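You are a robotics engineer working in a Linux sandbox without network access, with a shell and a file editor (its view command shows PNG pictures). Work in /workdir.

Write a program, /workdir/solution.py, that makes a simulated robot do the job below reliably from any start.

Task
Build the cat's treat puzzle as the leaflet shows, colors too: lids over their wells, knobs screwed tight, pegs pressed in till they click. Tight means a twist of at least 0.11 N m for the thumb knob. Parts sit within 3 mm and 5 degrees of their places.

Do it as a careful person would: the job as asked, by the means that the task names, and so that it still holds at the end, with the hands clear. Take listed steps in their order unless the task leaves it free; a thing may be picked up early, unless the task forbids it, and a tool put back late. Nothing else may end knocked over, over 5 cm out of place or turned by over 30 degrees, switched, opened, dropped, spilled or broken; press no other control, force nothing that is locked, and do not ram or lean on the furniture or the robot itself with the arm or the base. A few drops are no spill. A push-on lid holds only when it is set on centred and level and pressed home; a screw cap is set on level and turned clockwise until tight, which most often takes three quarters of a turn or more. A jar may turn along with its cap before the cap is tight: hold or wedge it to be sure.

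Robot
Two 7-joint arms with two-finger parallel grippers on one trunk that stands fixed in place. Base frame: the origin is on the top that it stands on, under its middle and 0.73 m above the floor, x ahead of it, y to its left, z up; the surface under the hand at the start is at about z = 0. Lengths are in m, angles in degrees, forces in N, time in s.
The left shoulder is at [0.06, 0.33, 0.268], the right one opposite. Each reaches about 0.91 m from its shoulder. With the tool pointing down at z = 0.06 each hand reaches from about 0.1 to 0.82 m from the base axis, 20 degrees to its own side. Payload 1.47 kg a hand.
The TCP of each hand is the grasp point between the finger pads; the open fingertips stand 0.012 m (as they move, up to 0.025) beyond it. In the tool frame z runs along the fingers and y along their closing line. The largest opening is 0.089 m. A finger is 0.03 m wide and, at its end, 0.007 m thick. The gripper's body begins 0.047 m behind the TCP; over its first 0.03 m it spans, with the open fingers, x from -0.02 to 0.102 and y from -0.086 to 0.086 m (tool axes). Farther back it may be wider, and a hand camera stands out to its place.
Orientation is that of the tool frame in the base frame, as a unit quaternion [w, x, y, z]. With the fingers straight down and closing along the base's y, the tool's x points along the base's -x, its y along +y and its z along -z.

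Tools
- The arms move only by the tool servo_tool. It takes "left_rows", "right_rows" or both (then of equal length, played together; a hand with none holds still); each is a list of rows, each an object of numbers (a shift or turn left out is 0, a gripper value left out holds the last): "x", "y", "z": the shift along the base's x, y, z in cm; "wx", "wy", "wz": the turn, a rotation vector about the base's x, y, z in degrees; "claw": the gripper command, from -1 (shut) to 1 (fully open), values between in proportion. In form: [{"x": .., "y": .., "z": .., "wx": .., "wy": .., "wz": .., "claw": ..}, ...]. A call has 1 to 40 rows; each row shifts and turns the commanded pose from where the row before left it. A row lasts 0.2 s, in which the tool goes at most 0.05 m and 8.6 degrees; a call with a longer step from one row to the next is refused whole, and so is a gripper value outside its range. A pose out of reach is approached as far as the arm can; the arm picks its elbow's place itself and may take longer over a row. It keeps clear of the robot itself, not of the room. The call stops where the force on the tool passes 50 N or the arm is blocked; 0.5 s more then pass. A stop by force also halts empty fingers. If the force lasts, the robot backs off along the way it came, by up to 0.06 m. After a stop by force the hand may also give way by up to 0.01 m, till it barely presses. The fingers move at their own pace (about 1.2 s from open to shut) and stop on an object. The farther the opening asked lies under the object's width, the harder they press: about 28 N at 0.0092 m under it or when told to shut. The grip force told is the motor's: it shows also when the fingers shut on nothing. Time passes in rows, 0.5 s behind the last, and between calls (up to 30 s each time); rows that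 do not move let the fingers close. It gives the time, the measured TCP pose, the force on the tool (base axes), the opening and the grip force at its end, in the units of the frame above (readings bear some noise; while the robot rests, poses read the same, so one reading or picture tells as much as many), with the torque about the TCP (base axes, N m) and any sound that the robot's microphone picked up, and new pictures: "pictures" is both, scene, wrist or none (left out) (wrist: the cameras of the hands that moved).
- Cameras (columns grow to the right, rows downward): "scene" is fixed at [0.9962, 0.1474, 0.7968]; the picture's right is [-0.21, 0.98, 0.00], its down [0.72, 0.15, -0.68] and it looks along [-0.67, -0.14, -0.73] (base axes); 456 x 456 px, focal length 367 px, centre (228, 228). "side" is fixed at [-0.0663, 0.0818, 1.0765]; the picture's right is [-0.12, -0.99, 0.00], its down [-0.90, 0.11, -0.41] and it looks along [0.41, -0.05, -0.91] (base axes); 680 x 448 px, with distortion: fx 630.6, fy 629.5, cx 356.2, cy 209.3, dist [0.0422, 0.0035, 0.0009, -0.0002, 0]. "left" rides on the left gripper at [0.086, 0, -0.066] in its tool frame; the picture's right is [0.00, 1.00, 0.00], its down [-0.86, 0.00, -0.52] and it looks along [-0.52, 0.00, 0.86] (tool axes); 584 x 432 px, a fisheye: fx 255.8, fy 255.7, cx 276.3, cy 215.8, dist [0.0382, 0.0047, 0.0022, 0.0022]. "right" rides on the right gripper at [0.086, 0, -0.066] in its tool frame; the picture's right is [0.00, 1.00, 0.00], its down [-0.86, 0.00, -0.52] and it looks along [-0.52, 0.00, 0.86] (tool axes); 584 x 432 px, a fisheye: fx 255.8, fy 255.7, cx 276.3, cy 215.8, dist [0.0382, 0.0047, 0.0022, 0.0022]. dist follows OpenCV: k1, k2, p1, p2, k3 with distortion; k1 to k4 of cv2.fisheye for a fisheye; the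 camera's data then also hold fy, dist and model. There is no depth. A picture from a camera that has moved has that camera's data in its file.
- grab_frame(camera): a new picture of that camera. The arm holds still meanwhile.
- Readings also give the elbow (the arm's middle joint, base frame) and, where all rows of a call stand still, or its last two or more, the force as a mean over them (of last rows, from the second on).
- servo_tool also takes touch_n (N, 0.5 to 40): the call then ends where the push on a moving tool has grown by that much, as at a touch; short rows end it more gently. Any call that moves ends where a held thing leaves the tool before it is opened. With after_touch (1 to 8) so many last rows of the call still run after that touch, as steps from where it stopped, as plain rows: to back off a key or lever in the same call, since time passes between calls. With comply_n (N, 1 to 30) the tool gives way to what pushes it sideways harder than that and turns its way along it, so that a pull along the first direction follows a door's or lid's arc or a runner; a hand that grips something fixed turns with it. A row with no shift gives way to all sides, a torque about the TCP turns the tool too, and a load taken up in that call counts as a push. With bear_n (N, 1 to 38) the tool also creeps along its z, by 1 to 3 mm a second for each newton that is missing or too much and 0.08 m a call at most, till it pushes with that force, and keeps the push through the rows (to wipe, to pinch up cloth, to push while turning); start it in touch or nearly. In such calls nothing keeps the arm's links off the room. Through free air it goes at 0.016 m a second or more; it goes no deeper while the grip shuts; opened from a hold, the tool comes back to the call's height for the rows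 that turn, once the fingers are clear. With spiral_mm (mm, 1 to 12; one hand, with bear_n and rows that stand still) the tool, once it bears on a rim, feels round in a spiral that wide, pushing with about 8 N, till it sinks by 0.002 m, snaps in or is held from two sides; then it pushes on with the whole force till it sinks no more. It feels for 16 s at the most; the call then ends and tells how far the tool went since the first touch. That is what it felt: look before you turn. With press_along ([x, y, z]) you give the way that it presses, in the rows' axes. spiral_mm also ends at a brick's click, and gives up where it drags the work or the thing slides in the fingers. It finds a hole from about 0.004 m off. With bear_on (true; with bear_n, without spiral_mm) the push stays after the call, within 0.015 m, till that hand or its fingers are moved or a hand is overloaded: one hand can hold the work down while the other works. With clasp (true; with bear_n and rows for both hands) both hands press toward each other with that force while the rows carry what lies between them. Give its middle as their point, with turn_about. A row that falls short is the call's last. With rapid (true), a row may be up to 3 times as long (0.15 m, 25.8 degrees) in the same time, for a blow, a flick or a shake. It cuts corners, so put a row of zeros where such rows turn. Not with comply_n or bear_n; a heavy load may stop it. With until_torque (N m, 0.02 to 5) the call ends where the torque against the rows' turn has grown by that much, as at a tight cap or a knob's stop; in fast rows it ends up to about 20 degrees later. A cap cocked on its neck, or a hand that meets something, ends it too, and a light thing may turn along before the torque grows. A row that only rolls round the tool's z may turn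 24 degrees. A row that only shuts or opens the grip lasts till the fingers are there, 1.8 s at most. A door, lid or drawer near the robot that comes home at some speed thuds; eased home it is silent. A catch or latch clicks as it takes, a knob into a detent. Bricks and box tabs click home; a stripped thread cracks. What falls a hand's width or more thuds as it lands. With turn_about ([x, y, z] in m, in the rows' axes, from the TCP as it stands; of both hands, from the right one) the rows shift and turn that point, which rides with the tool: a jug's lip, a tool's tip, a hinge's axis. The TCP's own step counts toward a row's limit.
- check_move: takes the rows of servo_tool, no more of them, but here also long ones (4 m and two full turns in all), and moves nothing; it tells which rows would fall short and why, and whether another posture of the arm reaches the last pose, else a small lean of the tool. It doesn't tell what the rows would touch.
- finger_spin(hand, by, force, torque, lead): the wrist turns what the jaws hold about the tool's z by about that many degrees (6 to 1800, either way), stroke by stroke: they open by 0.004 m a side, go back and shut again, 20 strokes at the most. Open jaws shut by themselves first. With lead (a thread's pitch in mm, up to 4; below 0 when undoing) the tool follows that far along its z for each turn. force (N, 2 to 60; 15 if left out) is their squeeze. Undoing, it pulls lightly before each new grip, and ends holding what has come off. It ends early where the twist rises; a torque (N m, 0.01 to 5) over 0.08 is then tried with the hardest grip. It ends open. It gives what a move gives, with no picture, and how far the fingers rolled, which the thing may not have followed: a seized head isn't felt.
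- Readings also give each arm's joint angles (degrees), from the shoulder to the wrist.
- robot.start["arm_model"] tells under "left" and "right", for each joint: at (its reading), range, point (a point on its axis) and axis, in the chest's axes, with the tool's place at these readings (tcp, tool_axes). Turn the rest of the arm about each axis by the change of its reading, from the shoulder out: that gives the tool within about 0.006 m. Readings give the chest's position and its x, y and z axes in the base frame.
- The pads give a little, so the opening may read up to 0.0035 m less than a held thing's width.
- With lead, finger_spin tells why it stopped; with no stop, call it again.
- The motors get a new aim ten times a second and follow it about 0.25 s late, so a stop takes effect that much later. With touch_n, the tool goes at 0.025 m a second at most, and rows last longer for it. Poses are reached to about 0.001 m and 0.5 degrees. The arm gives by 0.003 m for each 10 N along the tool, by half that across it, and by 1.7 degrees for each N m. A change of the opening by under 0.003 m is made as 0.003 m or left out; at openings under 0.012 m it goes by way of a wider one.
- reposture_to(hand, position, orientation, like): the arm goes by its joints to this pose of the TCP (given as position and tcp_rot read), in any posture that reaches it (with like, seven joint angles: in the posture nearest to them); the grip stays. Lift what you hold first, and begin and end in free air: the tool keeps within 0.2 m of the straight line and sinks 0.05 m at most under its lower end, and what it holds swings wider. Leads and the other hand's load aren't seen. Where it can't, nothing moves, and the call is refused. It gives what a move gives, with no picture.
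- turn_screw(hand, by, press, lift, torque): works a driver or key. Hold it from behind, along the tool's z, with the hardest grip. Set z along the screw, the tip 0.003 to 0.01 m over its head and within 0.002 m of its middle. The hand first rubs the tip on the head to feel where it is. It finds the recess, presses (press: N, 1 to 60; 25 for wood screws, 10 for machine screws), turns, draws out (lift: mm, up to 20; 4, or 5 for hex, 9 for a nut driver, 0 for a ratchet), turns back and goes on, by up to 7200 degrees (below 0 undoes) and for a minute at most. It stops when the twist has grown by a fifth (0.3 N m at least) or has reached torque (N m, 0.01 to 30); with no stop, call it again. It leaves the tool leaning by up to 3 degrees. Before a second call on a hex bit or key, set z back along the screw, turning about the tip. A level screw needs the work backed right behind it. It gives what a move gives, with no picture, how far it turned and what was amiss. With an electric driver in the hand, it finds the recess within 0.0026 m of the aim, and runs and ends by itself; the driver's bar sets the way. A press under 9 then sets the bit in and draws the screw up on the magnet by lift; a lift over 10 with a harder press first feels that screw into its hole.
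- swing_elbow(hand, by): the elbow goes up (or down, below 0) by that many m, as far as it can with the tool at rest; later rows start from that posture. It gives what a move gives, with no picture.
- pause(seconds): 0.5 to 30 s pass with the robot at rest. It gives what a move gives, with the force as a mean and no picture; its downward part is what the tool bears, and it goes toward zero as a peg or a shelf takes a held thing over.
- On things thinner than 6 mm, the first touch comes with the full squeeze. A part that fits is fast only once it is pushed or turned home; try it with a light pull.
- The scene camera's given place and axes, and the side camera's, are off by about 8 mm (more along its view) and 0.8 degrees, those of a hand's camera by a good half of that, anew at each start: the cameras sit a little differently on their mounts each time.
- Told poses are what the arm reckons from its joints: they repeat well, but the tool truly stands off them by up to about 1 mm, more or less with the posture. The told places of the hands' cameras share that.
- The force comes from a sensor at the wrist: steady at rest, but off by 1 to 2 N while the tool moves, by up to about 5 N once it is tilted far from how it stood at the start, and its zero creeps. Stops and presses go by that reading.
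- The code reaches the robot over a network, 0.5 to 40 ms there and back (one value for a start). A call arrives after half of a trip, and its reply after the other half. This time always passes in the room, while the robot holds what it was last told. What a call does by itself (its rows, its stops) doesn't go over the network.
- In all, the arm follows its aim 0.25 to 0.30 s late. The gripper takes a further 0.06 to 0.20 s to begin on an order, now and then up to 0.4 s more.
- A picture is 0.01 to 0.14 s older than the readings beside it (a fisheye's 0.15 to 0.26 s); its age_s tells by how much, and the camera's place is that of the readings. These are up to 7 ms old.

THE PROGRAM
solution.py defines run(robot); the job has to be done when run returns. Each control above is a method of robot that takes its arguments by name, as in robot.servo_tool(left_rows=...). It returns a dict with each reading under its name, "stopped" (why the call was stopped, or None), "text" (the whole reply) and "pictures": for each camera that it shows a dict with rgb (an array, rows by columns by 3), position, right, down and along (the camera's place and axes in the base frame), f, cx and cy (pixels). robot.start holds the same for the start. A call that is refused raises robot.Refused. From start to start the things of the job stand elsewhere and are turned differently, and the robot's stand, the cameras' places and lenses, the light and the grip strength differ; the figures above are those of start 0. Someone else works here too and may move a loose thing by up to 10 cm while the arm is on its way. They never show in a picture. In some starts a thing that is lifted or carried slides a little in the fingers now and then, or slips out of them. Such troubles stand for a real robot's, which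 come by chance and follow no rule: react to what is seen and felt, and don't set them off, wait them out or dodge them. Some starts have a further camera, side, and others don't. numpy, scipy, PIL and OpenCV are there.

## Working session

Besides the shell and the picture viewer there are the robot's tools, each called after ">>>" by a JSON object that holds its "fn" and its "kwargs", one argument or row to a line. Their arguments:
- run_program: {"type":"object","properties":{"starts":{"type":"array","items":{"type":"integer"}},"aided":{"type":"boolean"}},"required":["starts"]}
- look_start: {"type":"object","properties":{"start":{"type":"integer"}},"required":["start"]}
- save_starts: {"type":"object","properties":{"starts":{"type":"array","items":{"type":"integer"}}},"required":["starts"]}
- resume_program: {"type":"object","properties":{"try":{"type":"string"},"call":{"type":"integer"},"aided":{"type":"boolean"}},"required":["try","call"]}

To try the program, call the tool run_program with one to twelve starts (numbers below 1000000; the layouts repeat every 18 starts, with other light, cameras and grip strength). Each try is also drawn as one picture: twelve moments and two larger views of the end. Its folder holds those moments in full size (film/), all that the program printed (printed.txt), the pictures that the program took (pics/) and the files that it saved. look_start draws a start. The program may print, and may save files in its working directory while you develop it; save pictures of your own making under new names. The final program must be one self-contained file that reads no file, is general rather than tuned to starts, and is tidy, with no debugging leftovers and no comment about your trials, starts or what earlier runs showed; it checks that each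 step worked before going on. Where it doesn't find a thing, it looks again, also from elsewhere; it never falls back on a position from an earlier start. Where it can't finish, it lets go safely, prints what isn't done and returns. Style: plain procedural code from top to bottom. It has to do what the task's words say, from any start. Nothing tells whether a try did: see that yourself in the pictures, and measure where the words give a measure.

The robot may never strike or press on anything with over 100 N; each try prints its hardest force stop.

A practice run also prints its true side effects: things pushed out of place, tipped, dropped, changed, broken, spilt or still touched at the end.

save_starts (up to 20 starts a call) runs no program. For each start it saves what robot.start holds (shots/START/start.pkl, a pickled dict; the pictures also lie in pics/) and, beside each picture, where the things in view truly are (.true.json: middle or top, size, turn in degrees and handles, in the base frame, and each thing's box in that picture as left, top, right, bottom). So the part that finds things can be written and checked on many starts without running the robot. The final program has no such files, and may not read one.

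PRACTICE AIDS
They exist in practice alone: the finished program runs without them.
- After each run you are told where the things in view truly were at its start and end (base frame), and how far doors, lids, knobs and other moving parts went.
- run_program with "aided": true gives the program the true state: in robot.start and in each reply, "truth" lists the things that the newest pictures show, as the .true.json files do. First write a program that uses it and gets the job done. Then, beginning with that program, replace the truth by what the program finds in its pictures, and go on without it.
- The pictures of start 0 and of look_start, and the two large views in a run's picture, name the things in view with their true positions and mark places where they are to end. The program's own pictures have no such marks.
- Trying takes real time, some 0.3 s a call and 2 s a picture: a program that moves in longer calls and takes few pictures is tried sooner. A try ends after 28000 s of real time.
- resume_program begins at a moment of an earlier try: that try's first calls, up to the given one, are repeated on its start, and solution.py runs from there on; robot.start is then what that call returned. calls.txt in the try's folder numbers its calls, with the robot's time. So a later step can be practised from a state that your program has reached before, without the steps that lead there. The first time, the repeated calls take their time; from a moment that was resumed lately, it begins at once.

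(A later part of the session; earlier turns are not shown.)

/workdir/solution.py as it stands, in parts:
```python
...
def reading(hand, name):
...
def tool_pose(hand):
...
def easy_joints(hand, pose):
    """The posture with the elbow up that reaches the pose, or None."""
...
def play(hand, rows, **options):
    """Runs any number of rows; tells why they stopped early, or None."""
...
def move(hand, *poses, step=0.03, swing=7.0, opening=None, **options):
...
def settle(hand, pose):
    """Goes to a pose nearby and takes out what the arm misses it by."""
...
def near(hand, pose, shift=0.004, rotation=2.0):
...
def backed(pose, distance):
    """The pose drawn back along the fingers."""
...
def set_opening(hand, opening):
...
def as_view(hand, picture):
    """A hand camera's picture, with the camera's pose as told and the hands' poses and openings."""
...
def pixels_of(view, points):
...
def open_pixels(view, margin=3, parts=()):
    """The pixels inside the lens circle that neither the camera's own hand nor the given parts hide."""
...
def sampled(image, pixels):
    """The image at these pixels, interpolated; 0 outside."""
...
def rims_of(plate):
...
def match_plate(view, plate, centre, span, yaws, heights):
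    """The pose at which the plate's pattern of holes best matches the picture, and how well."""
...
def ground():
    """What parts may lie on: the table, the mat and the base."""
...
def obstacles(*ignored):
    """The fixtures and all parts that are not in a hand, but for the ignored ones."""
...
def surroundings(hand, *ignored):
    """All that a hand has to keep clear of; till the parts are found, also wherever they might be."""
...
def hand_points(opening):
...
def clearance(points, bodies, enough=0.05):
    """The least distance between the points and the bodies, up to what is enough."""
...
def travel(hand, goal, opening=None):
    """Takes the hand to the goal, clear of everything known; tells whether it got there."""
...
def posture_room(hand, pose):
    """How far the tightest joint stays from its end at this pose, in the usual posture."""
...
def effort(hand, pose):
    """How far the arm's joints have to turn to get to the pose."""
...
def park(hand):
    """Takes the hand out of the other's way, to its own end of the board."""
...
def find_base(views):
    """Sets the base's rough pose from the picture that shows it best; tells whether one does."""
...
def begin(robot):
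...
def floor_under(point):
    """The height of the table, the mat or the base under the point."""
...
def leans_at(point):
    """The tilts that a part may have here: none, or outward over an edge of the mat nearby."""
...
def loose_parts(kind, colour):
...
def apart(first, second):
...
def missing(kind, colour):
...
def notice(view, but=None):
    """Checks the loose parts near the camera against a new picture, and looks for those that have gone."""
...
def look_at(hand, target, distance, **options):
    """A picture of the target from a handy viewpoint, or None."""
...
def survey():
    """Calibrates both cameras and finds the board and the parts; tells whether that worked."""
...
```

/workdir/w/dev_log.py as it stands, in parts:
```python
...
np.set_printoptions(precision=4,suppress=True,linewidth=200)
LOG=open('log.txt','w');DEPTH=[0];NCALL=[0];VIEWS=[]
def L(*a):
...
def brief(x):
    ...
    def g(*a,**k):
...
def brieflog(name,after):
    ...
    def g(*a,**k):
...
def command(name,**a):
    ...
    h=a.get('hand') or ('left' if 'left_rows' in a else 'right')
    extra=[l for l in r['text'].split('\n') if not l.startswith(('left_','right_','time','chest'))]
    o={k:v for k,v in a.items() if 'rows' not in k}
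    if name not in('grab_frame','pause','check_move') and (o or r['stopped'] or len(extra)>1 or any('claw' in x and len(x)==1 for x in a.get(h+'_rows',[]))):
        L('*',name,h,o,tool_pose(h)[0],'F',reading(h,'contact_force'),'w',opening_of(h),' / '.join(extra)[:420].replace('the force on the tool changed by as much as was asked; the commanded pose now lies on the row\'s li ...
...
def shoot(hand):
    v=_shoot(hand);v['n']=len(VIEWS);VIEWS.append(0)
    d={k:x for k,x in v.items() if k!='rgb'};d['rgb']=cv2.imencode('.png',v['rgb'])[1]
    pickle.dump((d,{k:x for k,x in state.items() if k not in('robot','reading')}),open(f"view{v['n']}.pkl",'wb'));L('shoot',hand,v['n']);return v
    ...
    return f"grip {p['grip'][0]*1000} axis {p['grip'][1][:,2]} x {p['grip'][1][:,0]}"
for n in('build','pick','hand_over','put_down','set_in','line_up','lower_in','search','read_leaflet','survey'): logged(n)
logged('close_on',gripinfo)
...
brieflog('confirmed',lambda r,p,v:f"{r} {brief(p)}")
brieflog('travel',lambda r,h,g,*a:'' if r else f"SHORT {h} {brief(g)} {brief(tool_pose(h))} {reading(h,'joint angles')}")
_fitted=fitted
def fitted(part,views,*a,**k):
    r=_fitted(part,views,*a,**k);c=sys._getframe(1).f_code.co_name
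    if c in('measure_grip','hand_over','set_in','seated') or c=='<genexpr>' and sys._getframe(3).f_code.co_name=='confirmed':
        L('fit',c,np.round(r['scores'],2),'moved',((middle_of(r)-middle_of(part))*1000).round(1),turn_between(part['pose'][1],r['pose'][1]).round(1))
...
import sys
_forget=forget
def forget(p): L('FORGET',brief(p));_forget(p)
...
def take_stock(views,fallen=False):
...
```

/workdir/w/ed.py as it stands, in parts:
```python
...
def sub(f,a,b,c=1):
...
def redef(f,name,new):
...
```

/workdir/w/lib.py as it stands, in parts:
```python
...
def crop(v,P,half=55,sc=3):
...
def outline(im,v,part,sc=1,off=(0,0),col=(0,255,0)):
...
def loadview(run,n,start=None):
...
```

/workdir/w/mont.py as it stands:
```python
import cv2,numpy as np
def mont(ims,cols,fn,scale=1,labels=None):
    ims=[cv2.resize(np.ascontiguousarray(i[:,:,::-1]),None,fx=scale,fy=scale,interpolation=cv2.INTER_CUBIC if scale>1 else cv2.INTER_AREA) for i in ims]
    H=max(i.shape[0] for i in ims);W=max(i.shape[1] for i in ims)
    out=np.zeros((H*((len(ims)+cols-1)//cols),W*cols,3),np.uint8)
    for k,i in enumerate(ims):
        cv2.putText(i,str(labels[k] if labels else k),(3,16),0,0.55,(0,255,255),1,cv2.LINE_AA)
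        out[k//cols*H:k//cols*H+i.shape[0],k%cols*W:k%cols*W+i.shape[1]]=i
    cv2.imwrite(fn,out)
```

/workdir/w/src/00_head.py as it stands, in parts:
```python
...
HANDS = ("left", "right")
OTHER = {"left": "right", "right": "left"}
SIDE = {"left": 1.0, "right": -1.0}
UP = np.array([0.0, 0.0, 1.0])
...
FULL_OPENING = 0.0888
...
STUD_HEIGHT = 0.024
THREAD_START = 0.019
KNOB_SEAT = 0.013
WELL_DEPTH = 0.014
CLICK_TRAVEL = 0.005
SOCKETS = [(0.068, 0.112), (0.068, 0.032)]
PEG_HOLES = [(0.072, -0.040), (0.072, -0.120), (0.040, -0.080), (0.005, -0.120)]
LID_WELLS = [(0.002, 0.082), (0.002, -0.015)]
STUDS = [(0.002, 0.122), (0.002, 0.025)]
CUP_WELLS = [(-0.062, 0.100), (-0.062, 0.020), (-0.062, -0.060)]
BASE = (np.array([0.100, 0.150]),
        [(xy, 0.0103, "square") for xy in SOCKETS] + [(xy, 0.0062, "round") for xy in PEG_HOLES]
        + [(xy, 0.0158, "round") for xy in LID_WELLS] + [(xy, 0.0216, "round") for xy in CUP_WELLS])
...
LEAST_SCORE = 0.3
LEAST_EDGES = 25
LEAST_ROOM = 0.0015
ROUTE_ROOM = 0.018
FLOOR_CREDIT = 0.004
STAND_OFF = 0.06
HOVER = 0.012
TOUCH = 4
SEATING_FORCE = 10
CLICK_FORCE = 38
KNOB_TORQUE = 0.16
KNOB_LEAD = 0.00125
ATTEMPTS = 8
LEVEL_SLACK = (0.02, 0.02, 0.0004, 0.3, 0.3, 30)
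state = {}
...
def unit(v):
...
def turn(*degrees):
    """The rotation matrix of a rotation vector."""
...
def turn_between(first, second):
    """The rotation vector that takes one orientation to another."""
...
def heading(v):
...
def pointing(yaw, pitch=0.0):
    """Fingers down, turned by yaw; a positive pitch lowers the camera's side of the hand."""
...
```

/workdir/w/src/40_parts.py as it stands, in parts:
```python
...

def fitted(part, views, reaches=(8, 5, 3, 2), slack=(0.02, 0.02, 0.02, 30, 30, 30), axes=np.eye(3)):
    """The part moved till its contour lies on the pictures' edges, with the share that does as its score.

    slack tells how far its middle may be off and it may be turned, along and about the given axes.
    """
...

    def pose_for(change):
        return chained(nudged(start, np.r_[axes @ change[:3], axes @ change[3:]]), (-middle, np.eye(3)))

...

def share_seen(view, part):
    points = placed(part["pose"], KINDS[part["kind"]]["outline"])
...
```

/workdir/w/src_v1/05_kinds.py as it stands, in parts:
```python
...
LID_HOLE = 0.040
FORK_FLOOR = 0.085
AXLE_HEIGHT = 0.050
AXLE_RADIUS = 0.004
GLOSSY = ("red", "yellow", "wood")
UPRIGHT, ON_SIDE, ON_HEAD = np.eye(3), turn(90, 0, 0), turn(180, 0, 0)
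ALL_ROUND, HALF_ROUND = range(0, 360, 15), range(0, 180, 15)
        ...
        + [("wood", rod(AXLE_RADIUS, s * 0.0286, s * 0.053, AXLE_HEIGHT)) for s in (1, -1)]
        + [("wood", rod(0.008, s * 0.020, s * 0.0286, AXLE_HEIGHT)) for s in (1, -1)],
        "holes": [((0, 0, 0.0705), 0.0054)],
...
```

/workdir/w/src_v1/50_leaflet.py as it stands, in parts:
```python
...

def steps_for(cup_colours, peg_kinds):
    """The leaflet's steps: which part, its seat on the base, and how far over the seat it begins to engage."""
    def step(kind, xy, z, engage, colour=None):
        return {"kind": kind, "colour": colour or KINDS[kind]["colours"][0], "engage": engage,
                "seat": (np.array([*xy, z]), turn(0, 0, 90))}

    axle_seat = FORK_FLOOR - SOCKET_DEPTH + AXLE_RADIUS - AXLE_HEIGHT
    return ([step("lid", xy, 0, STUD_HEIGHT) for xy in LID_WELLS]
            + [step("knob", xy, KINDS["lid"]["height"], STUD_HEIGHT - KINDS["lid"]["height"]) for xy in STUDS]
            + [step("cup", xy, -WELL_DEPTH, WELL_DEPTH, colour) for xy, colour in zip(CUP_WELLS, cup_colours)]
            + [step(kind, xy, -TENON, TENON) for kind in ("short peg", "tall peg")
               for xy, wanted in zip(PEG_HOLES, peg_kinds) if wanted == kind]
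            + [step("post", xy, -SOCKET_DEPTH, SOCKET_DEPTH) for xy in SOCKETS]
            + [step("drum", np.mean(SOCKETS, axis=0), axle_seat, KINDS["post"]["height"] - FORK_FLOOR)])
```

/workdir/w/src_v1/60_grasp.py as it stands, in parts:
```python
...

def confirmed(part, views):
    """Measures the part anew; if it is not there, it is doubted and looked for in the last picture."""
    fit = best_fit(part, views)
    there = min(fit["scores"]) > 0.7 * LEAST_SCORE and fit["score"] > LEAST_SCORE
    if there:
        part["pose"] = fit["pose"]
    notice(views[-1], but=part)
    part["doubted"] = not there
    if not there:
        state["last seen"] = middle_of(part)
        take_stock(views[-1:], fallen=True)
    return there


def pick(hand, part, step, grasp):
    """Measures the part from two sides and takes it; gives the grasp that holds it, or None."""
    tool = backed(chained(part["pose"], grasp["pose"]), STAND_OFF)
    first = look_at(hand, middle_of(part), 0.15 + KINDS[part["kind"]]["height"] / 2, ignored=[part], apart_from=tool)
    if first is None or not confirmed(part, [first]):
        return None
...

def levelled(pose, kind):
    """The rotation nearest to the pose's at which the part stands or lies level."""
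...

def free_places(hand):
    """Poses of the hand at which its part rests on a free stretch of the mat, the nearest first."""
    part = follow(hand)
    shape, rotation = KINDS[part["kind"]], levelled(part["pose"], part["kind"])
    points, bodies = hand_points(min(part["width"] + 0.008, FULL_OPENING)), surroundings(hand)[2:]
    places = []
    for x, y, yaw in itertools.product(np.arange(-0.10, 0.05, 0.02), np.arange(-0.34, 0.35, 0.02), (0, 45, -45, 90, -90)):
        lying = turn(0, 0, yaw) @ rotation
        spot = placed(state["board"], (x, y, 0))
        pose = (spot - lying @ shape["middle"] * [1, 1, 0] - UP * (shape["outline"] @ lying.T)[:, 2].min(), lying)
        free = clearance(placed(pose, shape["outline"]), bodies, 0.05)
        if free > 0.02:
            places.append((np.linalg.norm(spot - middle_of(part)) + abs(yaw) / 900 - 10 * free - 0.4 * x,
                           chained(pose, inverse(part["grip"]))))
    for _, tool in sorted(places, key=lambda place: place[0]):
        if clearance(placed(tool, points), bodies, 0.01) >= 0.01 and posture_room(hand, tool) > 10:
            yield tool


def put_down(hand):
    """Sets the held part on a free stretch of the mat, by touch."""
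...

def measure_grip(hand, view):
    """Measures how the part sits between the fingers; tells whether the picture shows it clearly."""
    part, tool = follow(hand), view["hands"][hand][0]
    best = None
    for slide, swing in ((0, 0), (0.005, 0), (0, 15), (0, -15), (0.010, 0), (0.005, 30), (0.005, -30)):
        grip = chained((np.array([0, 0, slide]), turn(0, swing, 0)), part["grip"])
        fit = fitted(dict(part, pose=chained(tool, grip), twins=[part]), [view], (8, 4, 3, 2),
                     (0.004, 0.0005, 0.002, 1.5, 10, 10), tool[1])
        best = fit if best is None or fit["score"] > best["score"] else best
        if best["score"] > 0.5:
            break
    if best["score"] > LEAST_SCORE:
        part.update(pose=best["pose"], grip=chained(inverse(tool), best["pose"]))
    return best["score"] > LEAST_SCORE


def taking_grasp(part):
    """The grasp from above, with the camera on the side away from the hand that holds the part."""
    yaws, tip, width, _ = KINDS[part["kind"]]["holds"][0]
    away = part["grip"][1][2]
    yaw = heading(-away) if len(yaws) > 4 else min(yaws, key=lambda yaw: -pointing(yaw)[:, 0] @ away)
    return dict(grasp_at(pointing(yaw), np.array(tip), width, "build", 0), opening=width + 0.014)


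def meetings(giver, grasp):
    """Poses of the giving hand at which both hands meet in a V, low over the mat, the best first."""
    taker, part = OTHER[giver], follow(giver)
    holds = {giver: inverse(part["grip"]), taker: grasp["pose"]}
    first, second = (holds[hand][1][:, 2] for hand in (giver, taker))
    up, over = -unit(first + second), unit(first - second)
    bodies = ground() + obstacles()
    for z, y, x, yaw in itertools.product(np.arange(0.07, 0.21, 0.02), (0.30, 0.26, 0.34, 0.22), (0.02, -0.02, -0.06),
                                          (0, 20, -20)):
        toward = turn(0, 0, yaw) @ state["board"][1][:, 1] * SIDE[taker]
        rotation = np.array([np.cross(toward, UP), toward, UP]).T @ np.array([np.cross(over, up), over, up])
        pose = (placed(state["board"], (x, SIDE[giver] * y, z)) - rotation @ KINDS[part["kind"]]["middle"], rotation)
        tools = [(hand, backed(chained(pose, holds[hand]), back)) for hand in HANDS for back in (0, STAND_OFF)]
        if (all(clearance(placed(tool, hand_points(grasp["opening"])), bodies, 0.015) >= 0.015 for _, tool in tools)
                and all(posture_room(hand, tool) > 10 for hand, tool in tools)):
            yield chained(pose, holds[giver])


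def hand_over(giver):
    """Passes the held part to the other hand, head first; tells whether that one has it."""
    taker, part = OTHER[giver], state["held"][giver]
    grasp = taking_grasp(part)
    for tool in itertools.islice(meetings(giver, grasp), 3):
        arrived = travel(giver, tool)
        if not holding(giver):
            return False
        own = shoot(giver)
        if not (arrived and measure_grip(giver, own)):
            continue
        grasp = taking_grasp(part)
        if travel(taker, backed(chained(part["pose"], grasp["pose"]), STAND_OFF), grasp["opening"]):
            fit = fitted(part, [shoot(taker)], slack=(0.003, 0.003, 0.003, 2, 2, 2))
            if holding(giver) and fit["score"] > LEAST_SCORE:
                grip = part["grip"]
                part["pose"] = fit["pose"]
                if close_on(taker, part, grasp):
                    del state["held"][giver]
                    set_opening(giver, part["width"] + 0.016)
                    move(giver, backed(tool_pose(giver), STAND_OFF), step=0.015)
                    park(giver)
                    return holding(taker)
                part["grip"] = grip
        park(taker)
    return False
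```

```bash
cd /workdir/w; python3 - <<'E'
from ed import *
redef('50_leaflet.py','steps_for','''
def steps_for(cup_colours, peg_kinds):
    """The leaflet's steps: which part, its seat on the base, and how far over the seat it begins to engage
    and stops sliding freely."""
    def step(kind, xy, z, engage, stop=0.0, colour=None):
        return {"kind": kind, "colour": colour or KINDS[kind]["colours"][0], "engage": engage, "stop": stop,
                "seat": (np.array([*xy, z]), turn(0, 0, 90))}

    drum_height = FORK_FLOOR - WELL_DEPTH + AXLE_RADIUS - AXLE_HEIGHT
    return ([step("lid", xy, 0, STUD_HEIGHT) for xy in LID_WELLS]
            + [step("knob", xy, KNOB_SEAT, STUD_HEIGHT - KNOB_SEAT, THREAD_START - KNOB_SEAT) for xy in STUDS]
            + [step("cup", xy, -WELL_DEPTH, WELL_DEPTH, colour=colour) for xy, colour in zip(CUP_WELLS, cup_colours)]
            + [step(kind, xy, -TENON, TENON, CLICK_TRAVEL) for kind in ("short peg", "tall peg")
               for xy, wanted in zip(PEG_HOLES, peg_kinds) if wanted == kind]
            + [step("post", xy, -WELL_DEPTH, WELL_DEPTH) for xy in SOCKETS]
            + [step("drum", np.mean(SOCKETS, axis=0), drum_height, FORK_DEPTH + COLLAR_RADIUS - AXLE_RADIUS)])
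''')
sub('05_kinds.py','AXLE_RADIUS = 0.004\n','AXLE_RADIUS = 0.004\nCOLLAR_RADIUS = 0.008\n')
sub('05_kinds.py','FORK_FLOOR = 0.085\n','FORK_FLOOR = 0.085\nFORK_DEPTH = 0.015\n')
sub('05_kinds.py','rod(0.008,','rod(COLLAR_RADIUS,')
redef('60_grasp.py','levelled','')
sub('40_parts.py','''def share_seen(''','''def levelled(part):
    """The rotation nearest to the part's at which it stands or lies level."""
    rotation = part["pose"][1]
    axis = rotation[:, 2]
    if abs(axis[2]) > 0.7 or not KINDS[part["kind"]]["solids"][0][2]:
        axis = rotation[:, np.abs(rotation[2]).argmax()]
        goal = np.sign(axis[2]) * UP
    else:
        goal = unit(axis * [1, 1, 0])
    normal = np.cross(axis, goal)
    return turn(np.degrees(np.arcsin(np.linalg.norm(normal))) * unit(normal)) @ rotation


def resting(kind, rotation, spot):
    """The pose of a part that is turned so and rests with its middle over a spot on the floor."""
    shape = KINDS[kind]
    return spot - rotation @ shape["middle"] * [1, 1, 0] - UP * (shape["outline"] @ rotation.T)[:, 2].min(), rotation


def fitted_across(part, view, axes, slack=(0.003, 0.003, 0.3, 0.3, 0.3)):
    """The part fitted to one picture, which tells its place across the line of sight but not its distance.

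    The line of sight lies near the plane of the first and third of the axes. slack tells how far the part
    may be off across it, in and out of that plane, and turned about each axis.
    """
    sight = unit(middle_of(part) - view["pose"][0])
    across = unit(np.cross(axes[:, 1], sight))
    return fitted(part, [view], (8, 4, 3, 2), (*slack[:2], 0.00005, *slack[2:]),
                  (np.array([across, np.cross(sight, across), sight]).T, axes))


def share_seen(''')
sub('40_parts.py','axes=np.eye(3)):\n    """The part moved','axes=(UPRIGHT, UPRIGHT)):\n    """The part moved')
sub('40_parts.py','along and about the given axes.','along the first and about the second axes.')
sub('40_parts.py','np.r_[axes @ change[:3], axes @ change[3:]]','np.r_[axes[0] @ change[:3], axes[1] @ change[3:]]')
redef('60_grasp.py','confirmed','''
def confirmed(part, views):
    """Measures the part anew; if it is not there, it is doubted and looked for in the last picture."""
    fit = best_fit(part, views)
    middle = middle_of(fit)
    level = resting(part["kind"], levelled(fit), np.r_[middle[:2], floor_under(middle)])
    level = fitted(dict(part, pose=level), views, slack=LEVEL_SLACK)
    if level["score"] > fit["score"] - (0.06 if len(leans_at(middle)) == 1 else 0.01):
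        fit = level
    there = min(fit["scores"]) > 0.7 * LEAST_SCORE and fit["score"] > LEAST_SCORE
    if there:
        part["pose"] = fit["pose"]
    notice(views[-1], but=part)
    part["doubted"] = not there
    if not there:
        state["last seen"] = middle_of(part)
        take_stock(views[-1:], fallen=True)
    return there
''')
redef('60_grasp.py','free_places','''
def free_places(hand):
    """Poses of the hand at which its part rests on a free stretch of the mat, well within reach, the best first."""
    part = follow(hand)
    shape, rotation = KINDS[part["kind"]], levelled(part)
    points, bodies = hand_points(min(part["width"] + 0.008, FULL_OPENING)), surroundings(hand)[2:]
    places = []
    for x, y in itertools.product(np.arange(-0.10, 0.05, 0.02), np.arange(-0.34, 0.35, 0.02)):
        spot = placed(state["board"], (x, y, 0))
        if all(np.linalg.norm((spot - shoulder)[:2]) > SHOULDER_ROOM for shoulder in state["shoulder"].values()):
            for yaw in (0, 45, -45, 90, -90):
                pose = resting(part["kind"], turn(0, 0, yaw) @ rotation, spot)
                free = clearance(placed(pose, shape["outline"]), bodies, 0.05)
                if free > 0.015:
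                    places.append((np.linalg.norm(spot - middle_of(part)) + abs(yaw) / 900 - 10 * free,
                                   chained(pose, inverse(part["grip"]))))
    for _, tool in sorted(places, key=lambda place: place[0]):
        if clearance(placed(tool, points), bodies, 0.01) >= 0.01 and posture_room(hand, tool) > 10:
            yield tool
''')
sub('00_head.py','ROUTE_ROOM = 0.018\n','ROUTE_ROOM = 0.018\nSHOULDER_ROOM = 0.27\n')
redef('60_grasp.py','measure_grip','''
def measure_grip(hand, view):
    """Measures how the part sits between the fingers, slid or not; tells whether the picture shows it clearly."""
    part, tool = follow(hand), view["hands"][hand][0]
    yaw_slack = 10 if part["kind"] in ("lid", "drum") else 0.3

    def fit_for(slide, swing, swing_slack):
        pivot = np.array([0, 0, fingertip(part["width"]) - 0.008])
        slip = (pivot + slide * UP - turn(0, swing, 0) @ pivot, turn(0, swing, 0))
        guess = dict(part, pose=chained(tool, chained(slip, part["grip"])), twins=[part])
        return fitted_across(guess, view, tool[1], (0.003, 0.001, 0.3, swing_slack, yaw_slack))

    best = fit_for(0, 0, 0.3)
    if best["score"] < 0.5 or apart(best, part) > 0.002:
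        slips = [fit_for(slide, swing, 10) for slide in (0, 0.005, 0.010) for swing in (0, 15, -15, 35, -35)]
        best = max([best] + slips, key=lambda fit: fit["score"] + 0.08 * (fit is best))
    if best["score"] < LEAST_SCORE:
        return False
    pose = best["pose"]
    if apart(best, part) > 0.002 and np.linalg.norm(turn_between(part["pose"][1], pose[1])) < 5:
        sight, moved = middle_of(best) - view["pose"][0], middle_of(best) - middle_of(part)
        pose = shifted(pose, -sight * (moved @ tool[1][:, 0]) / (sight @ tool[1][:, 0]))
    part.update(pose=pose, grip=chained(inverse(tool), pose))
    return True
''')
redef('60_grasp.py','meetings','''
def meetings(giver, grasp):
    """Poses of the giving hand at which both hands meet in a V, low over the mat, the best first."""
    taker, part = OTHER[giver], follow(giver)
    holds = {giver: inverse(part["grip"]), taker: grasp["pose"]}
    first, second = (holds[hand][1][:, 2] for hand in (giver, taker))
    up, over = -unit(first + second), unit(first - second)
    bodies = ground() + obstacles()
    for z, y, x, (yaw, lean) in itertools.product(np.arange(0.07, 0.21, 0.02), (0.28, 0.32, 0.24), (0.02, -0.02),
                                                  ((-15, 10), (-25, 0), (0, 20))):
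        toward = turn(0, 0, yaw * SIDE[taker]) @ state["board"][1][:, 1] * SIDE[taker]
        hinge = np.cross(toward, UP)
        rotation = turn(lean * hinge) @ np.array([hinge, toward, UP]).T @ np.array([np.cross(over, up), over, up])
        pose = (placed(state["board"], (x, SIDE[giver] * y, z)) - rotation @ KINDS[part["kind"]]["middle"], rotation)
        tools = [(hand, backed(chained(pose, holds[hand]), back)) for hand in HANDS for back in (0, STAND_OFF)]
        if (all(clearance(placed(tool, hand_points(grasp["opening"])), bodies, 0.015) >= 0.015 for _, tool in tools)
                and all(posture_room(hand, tool) > 12 for hand, tool in tools)):
            yield chained(pose, holds[giver])
''')
redef('60_grasp.py','hand_over','''
def hand_over(giver):
    """Passes the held part to the other hand, head first; tells whether that one has it."""
    taker, part = OTHER[giver], state["held"][giver]
    grasp = taking_grasp(part)
    for tool in itertools.islice(meetings(giver, grasp), 3):
        arrived = travel(giver, tool)
        if not holding(giver):
            return False
        if not (arrived and measure_grip(giver, shoot(giver))):
            continue
        grasp = taking_grasp(part)
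        if travel(taker, backed(chained(part["pose"], grasp["pose"]), STAND_OFF), grasp["opening"]):
            fit = fitted_across(part, shoot(taker), tool_pose(taker)[1])
            if holding(giver) and fit["score"] > LEAST_SCORE:
                grip = part["grip"]
                part["pose"] = fit["pose"]
                if close_on(taker, part, grasp):
                    del state["held"][giver]
                    set_opening(giver, part["width"] + 0.016)
                    move(giver, backed(tool_pose(giver), STAND_OFF), step=0.015)
                    park(giver)
                    return holding(taker)
                part["grip"] = grip
        park(taker)
        if not holding(giver):
            return False
    return False
''')
open('src/70_build.py','w').write('''# ---------------------------------------------------------------- building in

def set_base(pose):
    state["base"] = pose
    for part in state["parts"]:
        if "seat" in part:
            part["pose"] = chained(pose, part["seat"])


def measure_base(views):
    """Measures the base anew where enough of it shows; tells whether it is where it should be."""
    rims, usable = rims_of(BASE), [open_pixels(view, parts=state["parts"]) for view in views]
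    stiffness = np.array([300, 300, 2e3, 3e3, 3e3, 60])
    pose, edges = fit_rims(views, state["base"], rims, usable, (6, 4, 3, 2), stiffness)
    shown = sum((sampled(mask, pixels_of(view, placed(pose, rims[0]))) > 0.99).sum()
                for view, mask in zip(views, usable))
    matched = sum(len(found[0]) for found in edges)
    if matched >= max(LEAST_EDGES, 0.3 * shown):
        set_base(pose)
    return matched >= 0.3 * shown or shown < 3 * LEAST_EDGES


def find_base_again(hand):
    """Looks for the base from high up, after it has been moved."""
    position, yaw = state["base"][0], heading(state["base"][1][:, 0])
    view = look_at(hand, position, 0.3, pitches=(-20,))
    if view is not None:
        before = state["base"]
        set_base(match_plate(view, BASE, position, 0.12, yaw + np.arange(-30, 31, 2), [position[2]])[0])
        if not measure_base([view]):
            set_base(before)


def seat_pose(hand, seat):
    """The tool's pose that puts the held part in the seat."""
    return chained(chained(state["base"], seat), inverse(state["held"][hand]["grip"]))


def line_up(hand, step):
    """Brings the part just over its seat, by the camera; gives the seat with the part's turn in it, or None."""
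    part, tried = follow(hand), []
    for _ in range(5):
        seats = [seat for seat in seatings(hand, part, step, part["width"] + 0.008)
                 if all(np.trace(seat[1].T @ other[1]) < 2.5 for other in tried)]
        if not seats:
            return None
        over = (step["engage"] + HOVER) * UP
        seat = next((seat for seat in seats if near(hand, shifted(seat_pose(hand, seat), over), 0.03, 6)), seats[0])
        hover = shifted(seat_pose(hand, seat), over)
        if near(hand, hover, 0.015, 6):
            settle(hand, hover)
        arrived = near(hand, hover) or travel(hand, hover)
        if not holding(hand):
            return None
        view = shoot(hand)
        if not (arrived and measure_grip(hand, view)):
            tried.append(seat)
        elif not measure_base([view]):
            find_base_again(hand)
        elif near(hand, shifted(seat_pose(hand, seat), over), 0.004, 4):
            settle(hand, shifted(seat_pose(hand, seat), (step["engage"] + 0.003) * UP))
            return seat
        if not holding(hand):
            return None
    return None


def height_over(hand, goal):
    """How far the tool is over the goal, less what the arm gives under its push."""
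    return tool_pose(hand)[0][2] + GIVE * reading(hand, "contact_force")[2] - goal[0][2]


def lower_in(hand, seat, step):
    """Lowers the part by touch, feeling round for the way in where it meets a rim; tells whether it is in."""
    goal = seat_pose(hand, seat)
    move(hand, shifted(tool_pose(hand), -(height_over(hand, goal) + 0.004) * UP), step=0.003, touch_n=TOUCH)
    for feeling in ({}, {"spiral_mm": 4}):
        if holding(hand) and step["stop"] + 0.0025 < height_over(hand, goal) < step["engage"] + 0.005:
            play(hand, [{}] * 5, bear_n=SEATING_FORCE, press_along=[0, 0, -1], **feeling)
    return holding(hand) and height_over(hand, goal) < (step["stop"] + step["engage"]) / 2 + 0.001


def screw_tight(hand):
    """Turns the held knob till it is tight; tells whether it ran down its whole thread before that."""
    thread, rolled = 360 * (THREAD_START - KNOB_SEAT) / KNOB_LEAD, 0.0
    while rolled < 2 * thread:
        reply = command("finger_spin", hand=hand, by=900, lead=1000 * KNOB_LEAD, torque=KNOB_TORQUE)
        rolled += max(reply["fingers rolled"], 100)
        if reply["stopped"]:
            return "torque" in reply["stopped"] and rolled > 0.7 * thread
    return False


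def press_home(hand, part):
    """Presses on the head of a peg in its hole with the shut fingertips; tells whether it clicked."""
    rotation = pointing(heading(-tool_pose(hand)[1][:, 0]))
    head = placed(chained(state["base"], part["seat"]), (0, 0, KINDS[part["kind"]]["height"]))
    home = (head + fingertip(0) * UP, rotation)
    set_opening(hand, 0)
    settle(hand, shifted(home, (CLICK_TRAVEL + 0.006) * UP))
    if move(hand, shifted(home, -0.003 * UP), step=0.003, touch_n=TOUCH):
        play(hand, [{}] * 12, bear_n=CLICK_FORCE)
    move(hand, shifted(home, 0.04 * UP), step=0.01, opening=part["width"] + 0.03)
    return "snap" in state["heard"]


def sits_right(hand, part):
    """Looks at the part from two sides; tells whether it is in its seat. If not, its pose is as seen."""
    views = [shoot(hand)]
    for _ in range(2):
        view = look_at(hand, middle_of(part), 0.15 + KINDS[part["kind"]]["height"] / 2, ignored=[part],
                       apart_from=tool_pose(hand))
        views += [] if view is None else [view]
        measure_base(views)
        level, free = fitted(part, views, slack=LEVEL_SLACK), best_fit(part, views)
        yaw = turn_between(part["pose"][1], level["pose"][1])[2] * (len(KINDS[part["kind"]]["turns"]) < 3)
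        if level["score"] > max(LEAST_SCORE, free["score"] - 0.08) and apart(level, part) < 0.002 and abs(yaw) < 3:
            return True
    part.update(pose=free["pose"], doubted=free["score"] < LEAST_SCORE)
    return False


def set_in(hand, step):
    """Builds the held part in; tells whether it is in its seat, and fast where it should be."""
    part = state["held"][hand]
    for _ in range(3):
        seat = line_up(hand, step)
        if seat is None:
            return False
        state["heard"] = ""
        if lower_in(hand, seat, step):
            break
        if not holding(hand):
            return False
        move(hand, shifted(tool_pose(hand), HOVER * UP), step=0.005)
    else:
        return False
    fast = screw_tight(hand) if part["kind"] == "knob" else "peg" not in part["kind"]
    let_go(hand)
    part.update(seat=seat, pose=chained(state["base"], seat))
    if "peg" in part["kind"]:
        fast = "snap" in state["heard"] or press_home(hand, part)
    if sits_right(hand, part) and fast:
        return True
    del part["seat"]
    state["last seen"] = middle_of(part)
    return False


# ---------------------------------------------------------------- the job

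def all_known():
    return all(missing(kind, colour) <= 0 for kind in KINDS for colour in KINDS[kind]["colours"])


def search():
    """Looks for missing parts, beginning where one was last seen, and keeps high till they are found."""
    for hand in HANDS:
        move(hand, shifted(tool_pose(hand), UP * max(0.0, 0.17 - tool_pose(hand)[0][2])), step=0.02)
    state["surveyed"] = False
    spots = [placed(state["board"], (x, y, 0)) for x in (-0.11, 0.11) for y in np.arange(-0.4, 0.41, 0.2)]
    last = np.r_[state["last seen"][:2], floor_under(state["last seen"])]
    views = []
    for spot in [last, last] + sorted(spots, key=lambda spot: np.linalg.norm(spot - last)):
        hand = "left" if spot[1] > 0 else "right"
        park(OTHER[hand])
        view = look_at(hand, spot, 0.25, pitches=(-25, -10), apart_from=tool_pose(hand) if spot is last else None)
        if view is not None:
            views = views[-1:] + [view]
            take_stock(views, fallen=True)
        if all_known():
            break
    state["surveyed"] = True


def choice_for(part, step):
    """The part with the hand and the grasp for it, or None."""
    sideways = placed(inverse(state["board"]), middle_of(part))[1]
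    for hand in sorted(HANDS, key=lambda hand: -SIDE[hand] * sideways):
        grasp = best_grasp(hand, part, step)
        if grasp is not None:
            return part, hand, grasp
    return None


def easiest(step):
    """The part to take for this step, with the hand and the grasp, or None. One on the base goes first."""
    parts = [part for part in loose_parts(step["kind"], step["colour"]) if not part.get("doubted")]
    choices = [choice for choice in (choice_for(part, step) for part in parts) if choice is not None]
    return min(choices, key=lambda choice: choice[2]["cost"] - 1000 * floor_under(middle_of(choice[0])), default=None)


def build(step):
    """Finds, takes and sets in the part for one step; tells whether it is in."""
    for _ in range(ATTEMPTS):
        if not all_known():
            search()
        choice = easiest(step)
        if choice is None:
            return False
        part, hand, grasp = choice
        park(OTHER[hand])
        grasp = pick(hand, part, step, grasp)
        if grasp is None:
            continue
        if grasp["use"] == "pass" and hand_over(hand):
            hand = OTHER[hand]
            grasp["use"] = "build"
        if grasp["use"] == "build" and set_in(hand, step):
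            return True
        if holding(hand):
            put_down(hand)
    return False


def run(robot):
    begin(robot)
    if not (find_base([as_view(hand, robot.start["pictures"][hand]) for hand in HANDS]) and survey()):
        print("Nothing is done: the puzzle base was not found.")
        return
    plan = read_leaflet("right")
    for step in steps_for(*plan):
        if not build(step):
            print("Not done:", step["kind"])
    for hand in HANDS:
        park(hand)
''')
sub('00_head.py','TOUCH = 4\n','TOUCH = 4\nGIVE = 0.00025\n')
E
python3 - <<'E'
import re
s=open('/workdir/w/dev_log.py').read()
s=s.replace("""extra=[l for l in r['text'].split('\\n') if not l.startswith(('left_','right_','time','chest'))]""","""extra=[l for l in r['text'].split('\\n') if not l.startswith(('left_','right_','time','chest','truth')) and 'joints allow' not in l]
    if 'truth' in r: TRUTH[0]=r['truth']""")
s=s.replace("len(extra)>1 or any('claw' in x and len(x)==1 for x in a.get(h+'_rows',[]))","len(extra)>0")
s=s.replace("VIEWS=[]","VIEWS=[];TRUTH=[None]")
s=s.replace("d['rgb']=cv2.imencode","d['truth']=TRUTH[0];d['call']=NCALL[0];d['rgb']=cv2.imencode")
s=s.replace("for n in('build','pick','hand_over','put_down','set_in','line_up','lower_in','search','read_leaflet','survey')","for n in('build','pick','hand_over','put_down','set_in','line_up','lower_in','search','read_leaflet','survey','screw_tight','press_home','sits_right','find_base_again')")
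s=s.replace("""brieflog('travel',lambda r,h,g,*a:'' if r else f"SHORT {h} {brief(g)} {brief(tool_pose(h))} {reading(h,'joint angles')}")""","""brieflog('travel',lambda r,h,g,*a:(f"ODD {h} {reading(h,'joint angles')} {easy_joints(h,g)}" if effort(h,g)>45 else '') if r else f"SHORT {h} {brief(g)} {brief(tool_pose(h))} {reading(h,'joint angles')}")
brieflog('height_over',lambda r,h,g:f"{r*1000:.1f}")""")
s=s.replace("if c in('measure_grip','hand_over','set_in','seated') or c=='<genexpr>' and sys._getframe(3).f_code.co_name=='confirmed':","if c in('fitted_across','sits_right','confirmed') or c=='<genexpr>' and sys._getframe(3).f_code.co_name in('confirmed','sits_right'):")
s=s.replace("_forget=forget","""_fit_rims=fit_rims
def fit_rims(views,pose,rims,usable,*a):
    r=_fit_rims(views,pose,rims,usable,*a)
    L('rims',[len(e[0]) for e in r[1]],'of',[int((sampled(m,pixels_of(v,placed(r[0],rims[0])))>.99).sum()) for v,m in zip(views,usable)]);return r
_forget=forget""")
open('/workdir/w/dev_log.py','w').write(s)
E
cd /workdir/w; ./mk.sh dev_log.py; python3 -m pyflakes ../solution.py 2>/dev/null | head; cat > t23.py <<'E'
from lib import *
run='009_start0'
for n in (22,26,30,48,52,60,66,75,81,88,93,97,98,101,102,111,112,64,72,79,86):
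    v=loadview(run,n);h=v['hand']
    q=Rotation.from_matrix(v['hands'][h][0][1]).as_quat()
    state['reading']=dict(state['reading']);state['reading'].update({h+'_position':v['hands'][h][0][0]-state['offset'][h],h+'_tcp_rot':[q[3],*q[:3]],h+'_width':v['hands'][h][1]})
    state['base']=shifted(state['base'],0.001*UP)
    p=state['held'][h];g=p['grip'];t=time.time();r=measure_grip(h,v)
    b=state['base'];r2=measure_base([v]) 
    print(n,p['kind'],r,(g[0]*1000).round(1),(p['grip'][0]*1000).round(1),turn_between(g[1],p['grip'][1]).round(1),r2,((state['base'][0]-b[0])*1000).round(1),f'{time.time()-t:.1f}s')
E
python3 t23.py
```

```text
22 lid True [-2.9  0.  25.9] [-3.8 -0.3 25.1] [-0.  -0.  -0.2] True [-0.3 -0.1  0. ] 0.1s
26 lid True [ 4.3  0.  27.5] [ 5.   0.5 29. ] [-0.  -1.8  0.8] True [-0.4 -0.1  0.4] 0.3s
30 knob True [-0.5  0.  29.9] [-1.   0.  29.4] [-0.  0. -0.] True [-0.3  0.1 -0.1] 0.3s
48 cup True [ 1.7  0.  46.4] [ 1.8  0.6 46.4] [-0.  0.  0.] True [-0.3 -0.4 -0.1] 0.4s
52 cup True [ 0.8  0.  47.4] [ 1.2  1.3 47.8] [ 0.  0. -0.] True [ 0.1  0.2 -0.1] 0.4s
60 cup True [ 1.   0.  47.7] [ 1.1  1.  47.7] [0. 0. 0.] True [-0.3  0.2 -0. ] 0.4s
66 short peg True [ 0.6  0.  54.8] [ 1.   0.9 53.7] [ 0.   0.8 -0. ] True [ 0.2 -0.1 -0.1] 0.3s
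75 short peg True [ 0.2  0.  54.2] [ 0.9  0.1 54.8] [-0. -0.  0.] True [0.  0.2 0. ] 0.3s
81 tall peg True [-1.4  0.  71.4] [-1.6 -0.3 69.9] [-0.  -0.4 -0. ] True [ 0.1 -0.1  0.2] 0.3s
88 tall peg True [-0.3  0.  71.8] [-1.4  1.1 73.8] [ 0.1 -1.9  0. ] True [-0.3  0.1  0.4] 0.3s
93 post True [ 0.3  0.  90.9] [ 0.3  1.  87.4] [ 0. -0.  0.] True [-0.3  0.4 -0.7] 0.4s
97 post True [ 2.2  0.  91.2] [ 2.1  1.  88. ] [ 0.1 -0.   0. ] True [0.2 0.  0.4] 0.4s
98 post True [ 0.4  0.1 90.6] [ 0.4 -1.8 91.6] [-0.  0.  0.] True [ 0.1  0.  -0.5] 0.4s
101 post True [-0.4  0.  91.9] [-0.4  1.5 86.7] [ 0.2 -0.   0. ] True [-0.2 -0.3  0.3] 0.4s
102 post True [-6.2  0.3 95.9] [-6.2 -1.8 96.1] [0.1 0.  0. ] True [ 0.2 -0.1 -0.5] 0.4s
111 drum True [-0.1  0.  69.6] [ 0.8 -0.8 70.4] [-0.3 -0.1 -0.1] True [-0.2 -0.3  0.1] 0.1s
112 drum True [ 2.1  0.1 69.6] [ 2.1  2.  67.8] [0.1 0.1 0.3] True [-0.7 -0.3  0.6] 0.6s
64 short peg True [11.6 -0.  18.8] [10.7  0.1 17.8] [ 0.  0. -0.] True [ -6.6 -28.4   3.7] 0.3s
72 short peg True [12.5 -0.  17.8] [11.9  0.1 17. ] [ 0.  0. -0.] True [ -7.  -17.7   2.3] 0.3s
79 tall peg True [28.2  0.  19. ] [28.3  0.  19.2] [-0.  -0.  -0.1] True [0.7 1.4 0. ] 0.3s
86 tall peg True [27.8  0.  17.4] [27.7  0.2 17.3] [ 0.   0.  -0.1] True [0. 0. 0.] 0.3s
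```

```bash
cd /workdir/w; cat >> lib.py <<'E'
def asat(v):
    state['reading']=dict(state['reading'])
    for h in HANDS:
        q=Rotation.from_matrix(v['hands'][h][0][1]).as_quat()
        state['reading'].update({h+'_position':v['hands'][h][0][0]-state['offset'][h],h+'_tcp_rot':[q[3],*q[:3]],h+'_width':v['hands'][h][1]})
E
cat > t24.py <<'E'
from lib import *
run='009_start0';ims=[]
for n in (52,66,81,88,93,97,101,111):
    v=loadview(run,n);h=v['hand'];asat(v)
    p=follow(h);im,off=crop(v,middle_of(p),72,3);im=(255*(im/255.)**0.6).astype(np.uint8);outline(im,v,p,3,off);ims.append(im)
mont(ims,4,'v.png')
E
python3 t24.py
```

```text
(no output)
```

View /workdir/w/v.png

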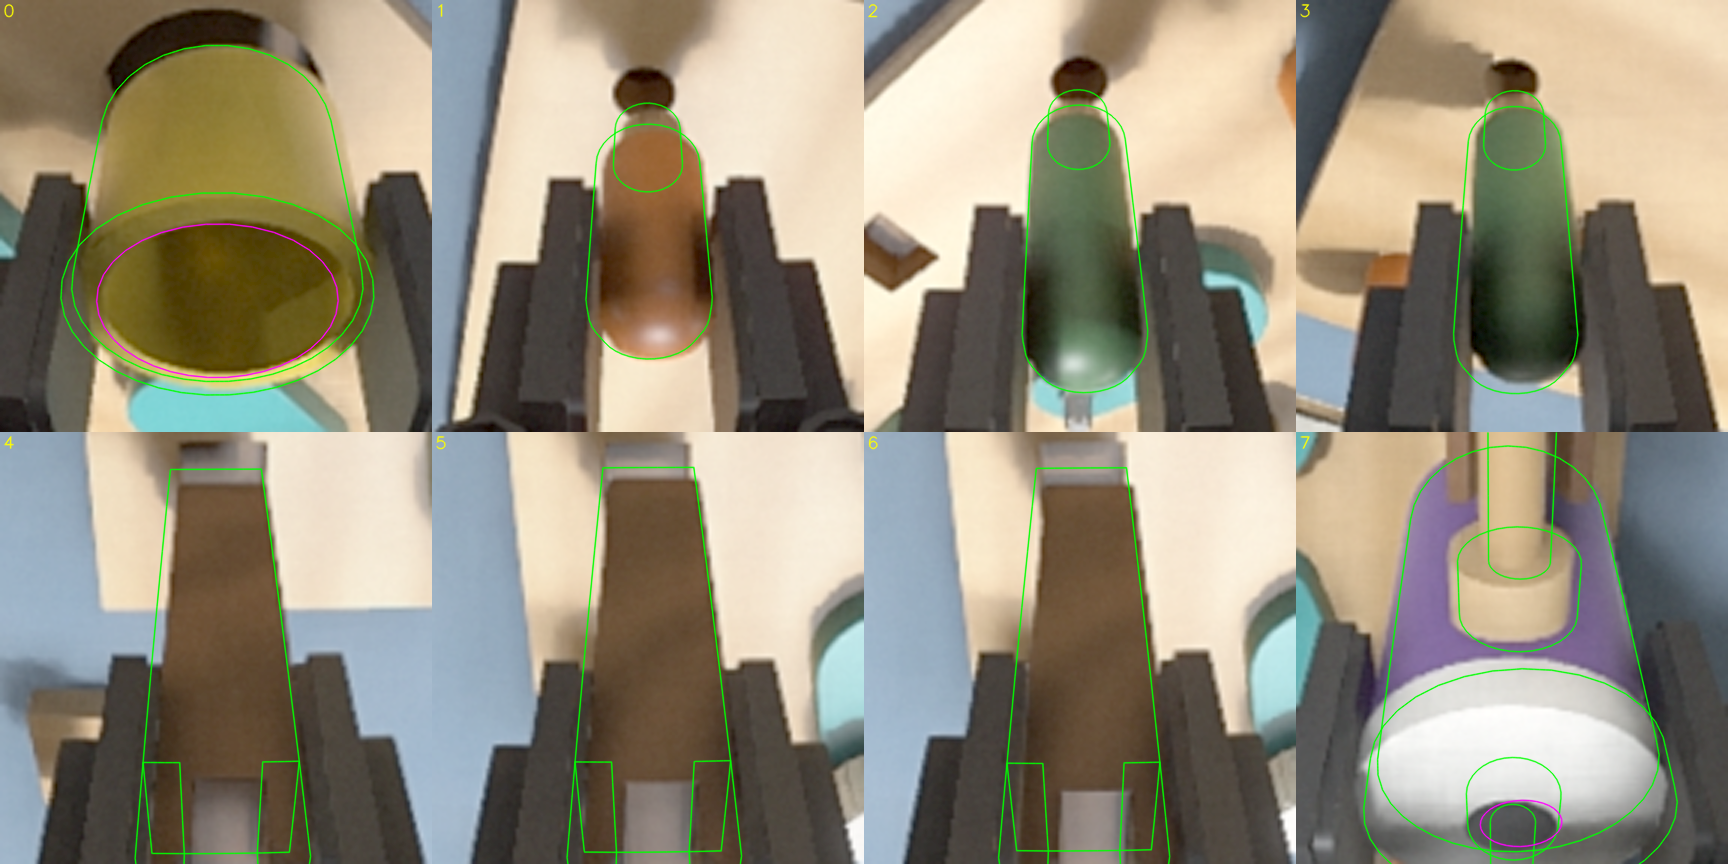

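```bash
cd /workdir/w; awk '$1>=517 && $1<=532' ../runs/009_start0/log.txt | cut -c1-230 | grep -v "best_grasp" | sed 's/joints allow a turn[^/]*//' | head -40; cat > t24.py <<'E'
from lib import *
run='009_start0';ims=[]
v=loadview(run,93);p=state['held']['left'];grip=p['grip']
v=loadview(run,92);p=[q for q in state['parts'] if q['kind']=='post'];p=max(p,key=lambda q:q['pose'][0][1]);V=[loadview(run,91),v]
p=best_fit(p,V);print(p['pose'][0],p['scores'])
for v in V:
    im,off=crop(v,middle_of(p),72,4);im=(255*(im/255.)**0.6).astype(np.uint8);outline(im,v,p,4,off);ims.append(im)
v=loadview(run,93);asat(v);p=follow('left');im,off=crop(v,middle_of(p)+[0,0,0.02],96,3);im=(255*(im/255.)**0.6).astype(np.uint8);outline(im,v,p,3,off);ims.append(im)
mont(ims,3,'v.png')
E
python3 t24.py
```

```text
 517 1052.3     shoot left 90
 517 1052.3     measure_base True [0.362  0.0504 0.0336] [ 0.03 -0.06 -0.18]
 517 1052.3     fit set_in [0.47] moved [-0.2 -1.   2.5] [ 2.7 -1.7  1. ]
 517 1052.3   < set_in True cpu0.8 
 517 1052.3 < build True cpu5.6 
 517 1052.3 > build (<step post brown [ 0.068  0.112 -0.018]>)
 517 1052.3   > pick (left,<brown post [0.4746 0.3511 0.0588] tilt1.0 yaw88.5>,<step post brown [ 0.068  0.112 -0.018]>,<build w0.02 c0.21 room10.0 op0.032>)
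 520 1058.9     shoot left 91
 520 1058.9     fit <genexpr> [0.61] moved [-0.4  0.4 -0.4] [1.1 0.3 1.7]
 520 1058.9     fit <genexpr> [0.61] moved [-0.2  0.6 -2.1] [ 1.3 -0.8  1.1]
 520 1058.9     confirmed True <brown post [0.4742 0.3515 0.0584] tilt0.9 yaw90.2>
 524 1069.8     shoot left 92
 524 1069.8     fit <genexpr> [0.6  0.54] moved [-0.6 -0.1  0.5] [-0.1  0.9 -0.6]
 524 1069.8     fit <genexpr> [0.52 0.53] moved [-0.6  0.   0.3] [ 0.1  1.1 -0.8]
 524 1069.8     confirmed True <brown post [0.4737 0.3514 0.0589] tilt0.6 yaw89.6>
 524 1069.8     > close_on (left,<brown post [0.4737 0.3514 0.0589] tilt0.6 yaw89.6>,<build w0.02 c0.33 room10.0 op0.032>)
 526 1073.8       * servo_tool left {'touch_n': 4} [0.4745 0.3503 0.0998] F [-0.3  0.3 -1. ] w 0.0324 left 
 527 1075.2       * servo_tool left {} [0.4745 0.3503 0.0997] F [-0.3  0.4 -1.3] w 0.02 left 
 527 1075.2     < close_on True cpu0.0 grip [ 0.2934  0.     90.854 ] axis [ 0.0049  0.0029 -1.    ] x [ 1.     -0.0008  0.0049]
 528 1076.8   < pick <build w0.02 c0.33 room10.0 op0.032> cpu0.6 
 528 1076.8   > set_in (left,<step post brown [ 0.068  0.112 -0.018]>)
 528 1076.8     > line_up (left,<step post brown [ 0.068  0.112 -0.018]>)
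 532 1087.4       shoot left 93
 532 1087.4       fit measure_grip [0.46] moved [-0.7  2.8  0.5] [ 0.2 -0.3 -3.7]
 532 1087.4       fit measure_grip [0.45] moved [-0.6  3.1  0.9] [ 2.6 -0.3 -4.2]
 532 1087.4       fit measure_grip [0.37] moved [-0.1  9.1  0.7] [ 9.5 -1.9 -3.1]
 532 1087.4       fit measure_grip [0.43] moved [-0.7 -6.7 -0.7] [-12.    0.2  -4.1]
 532 1087.4       fit measure_grip [0.39] moved [-0.4  1.5 -0.3] [-1.  -0.6 -4.2]
 532 1087.4       fit measure_grip [0.17] moved [-0.1  3.   0.2] [-6.4 -0.7  0.6]
 532 1087.4       fit measure_grip [0.34] moved [ 0.5 -2.8 -0.5] [-6.1 -0.4 -4. ]
 532 1087.4       measure_grip True grip [-2.7048  0.3601 90.3276] axis [ 0.0085  0.0092 -0.9999] x [0.9979 0.0646 0.0091]
 532 1087.4       measure_base True [0.3617 0.0509 0.0328] [ 0.03 -0.06 -0.24]
[0.4733 0.3519 0.0088] [np.float64(0.5954549331362304), np.float64(0.54656337018004)]
```

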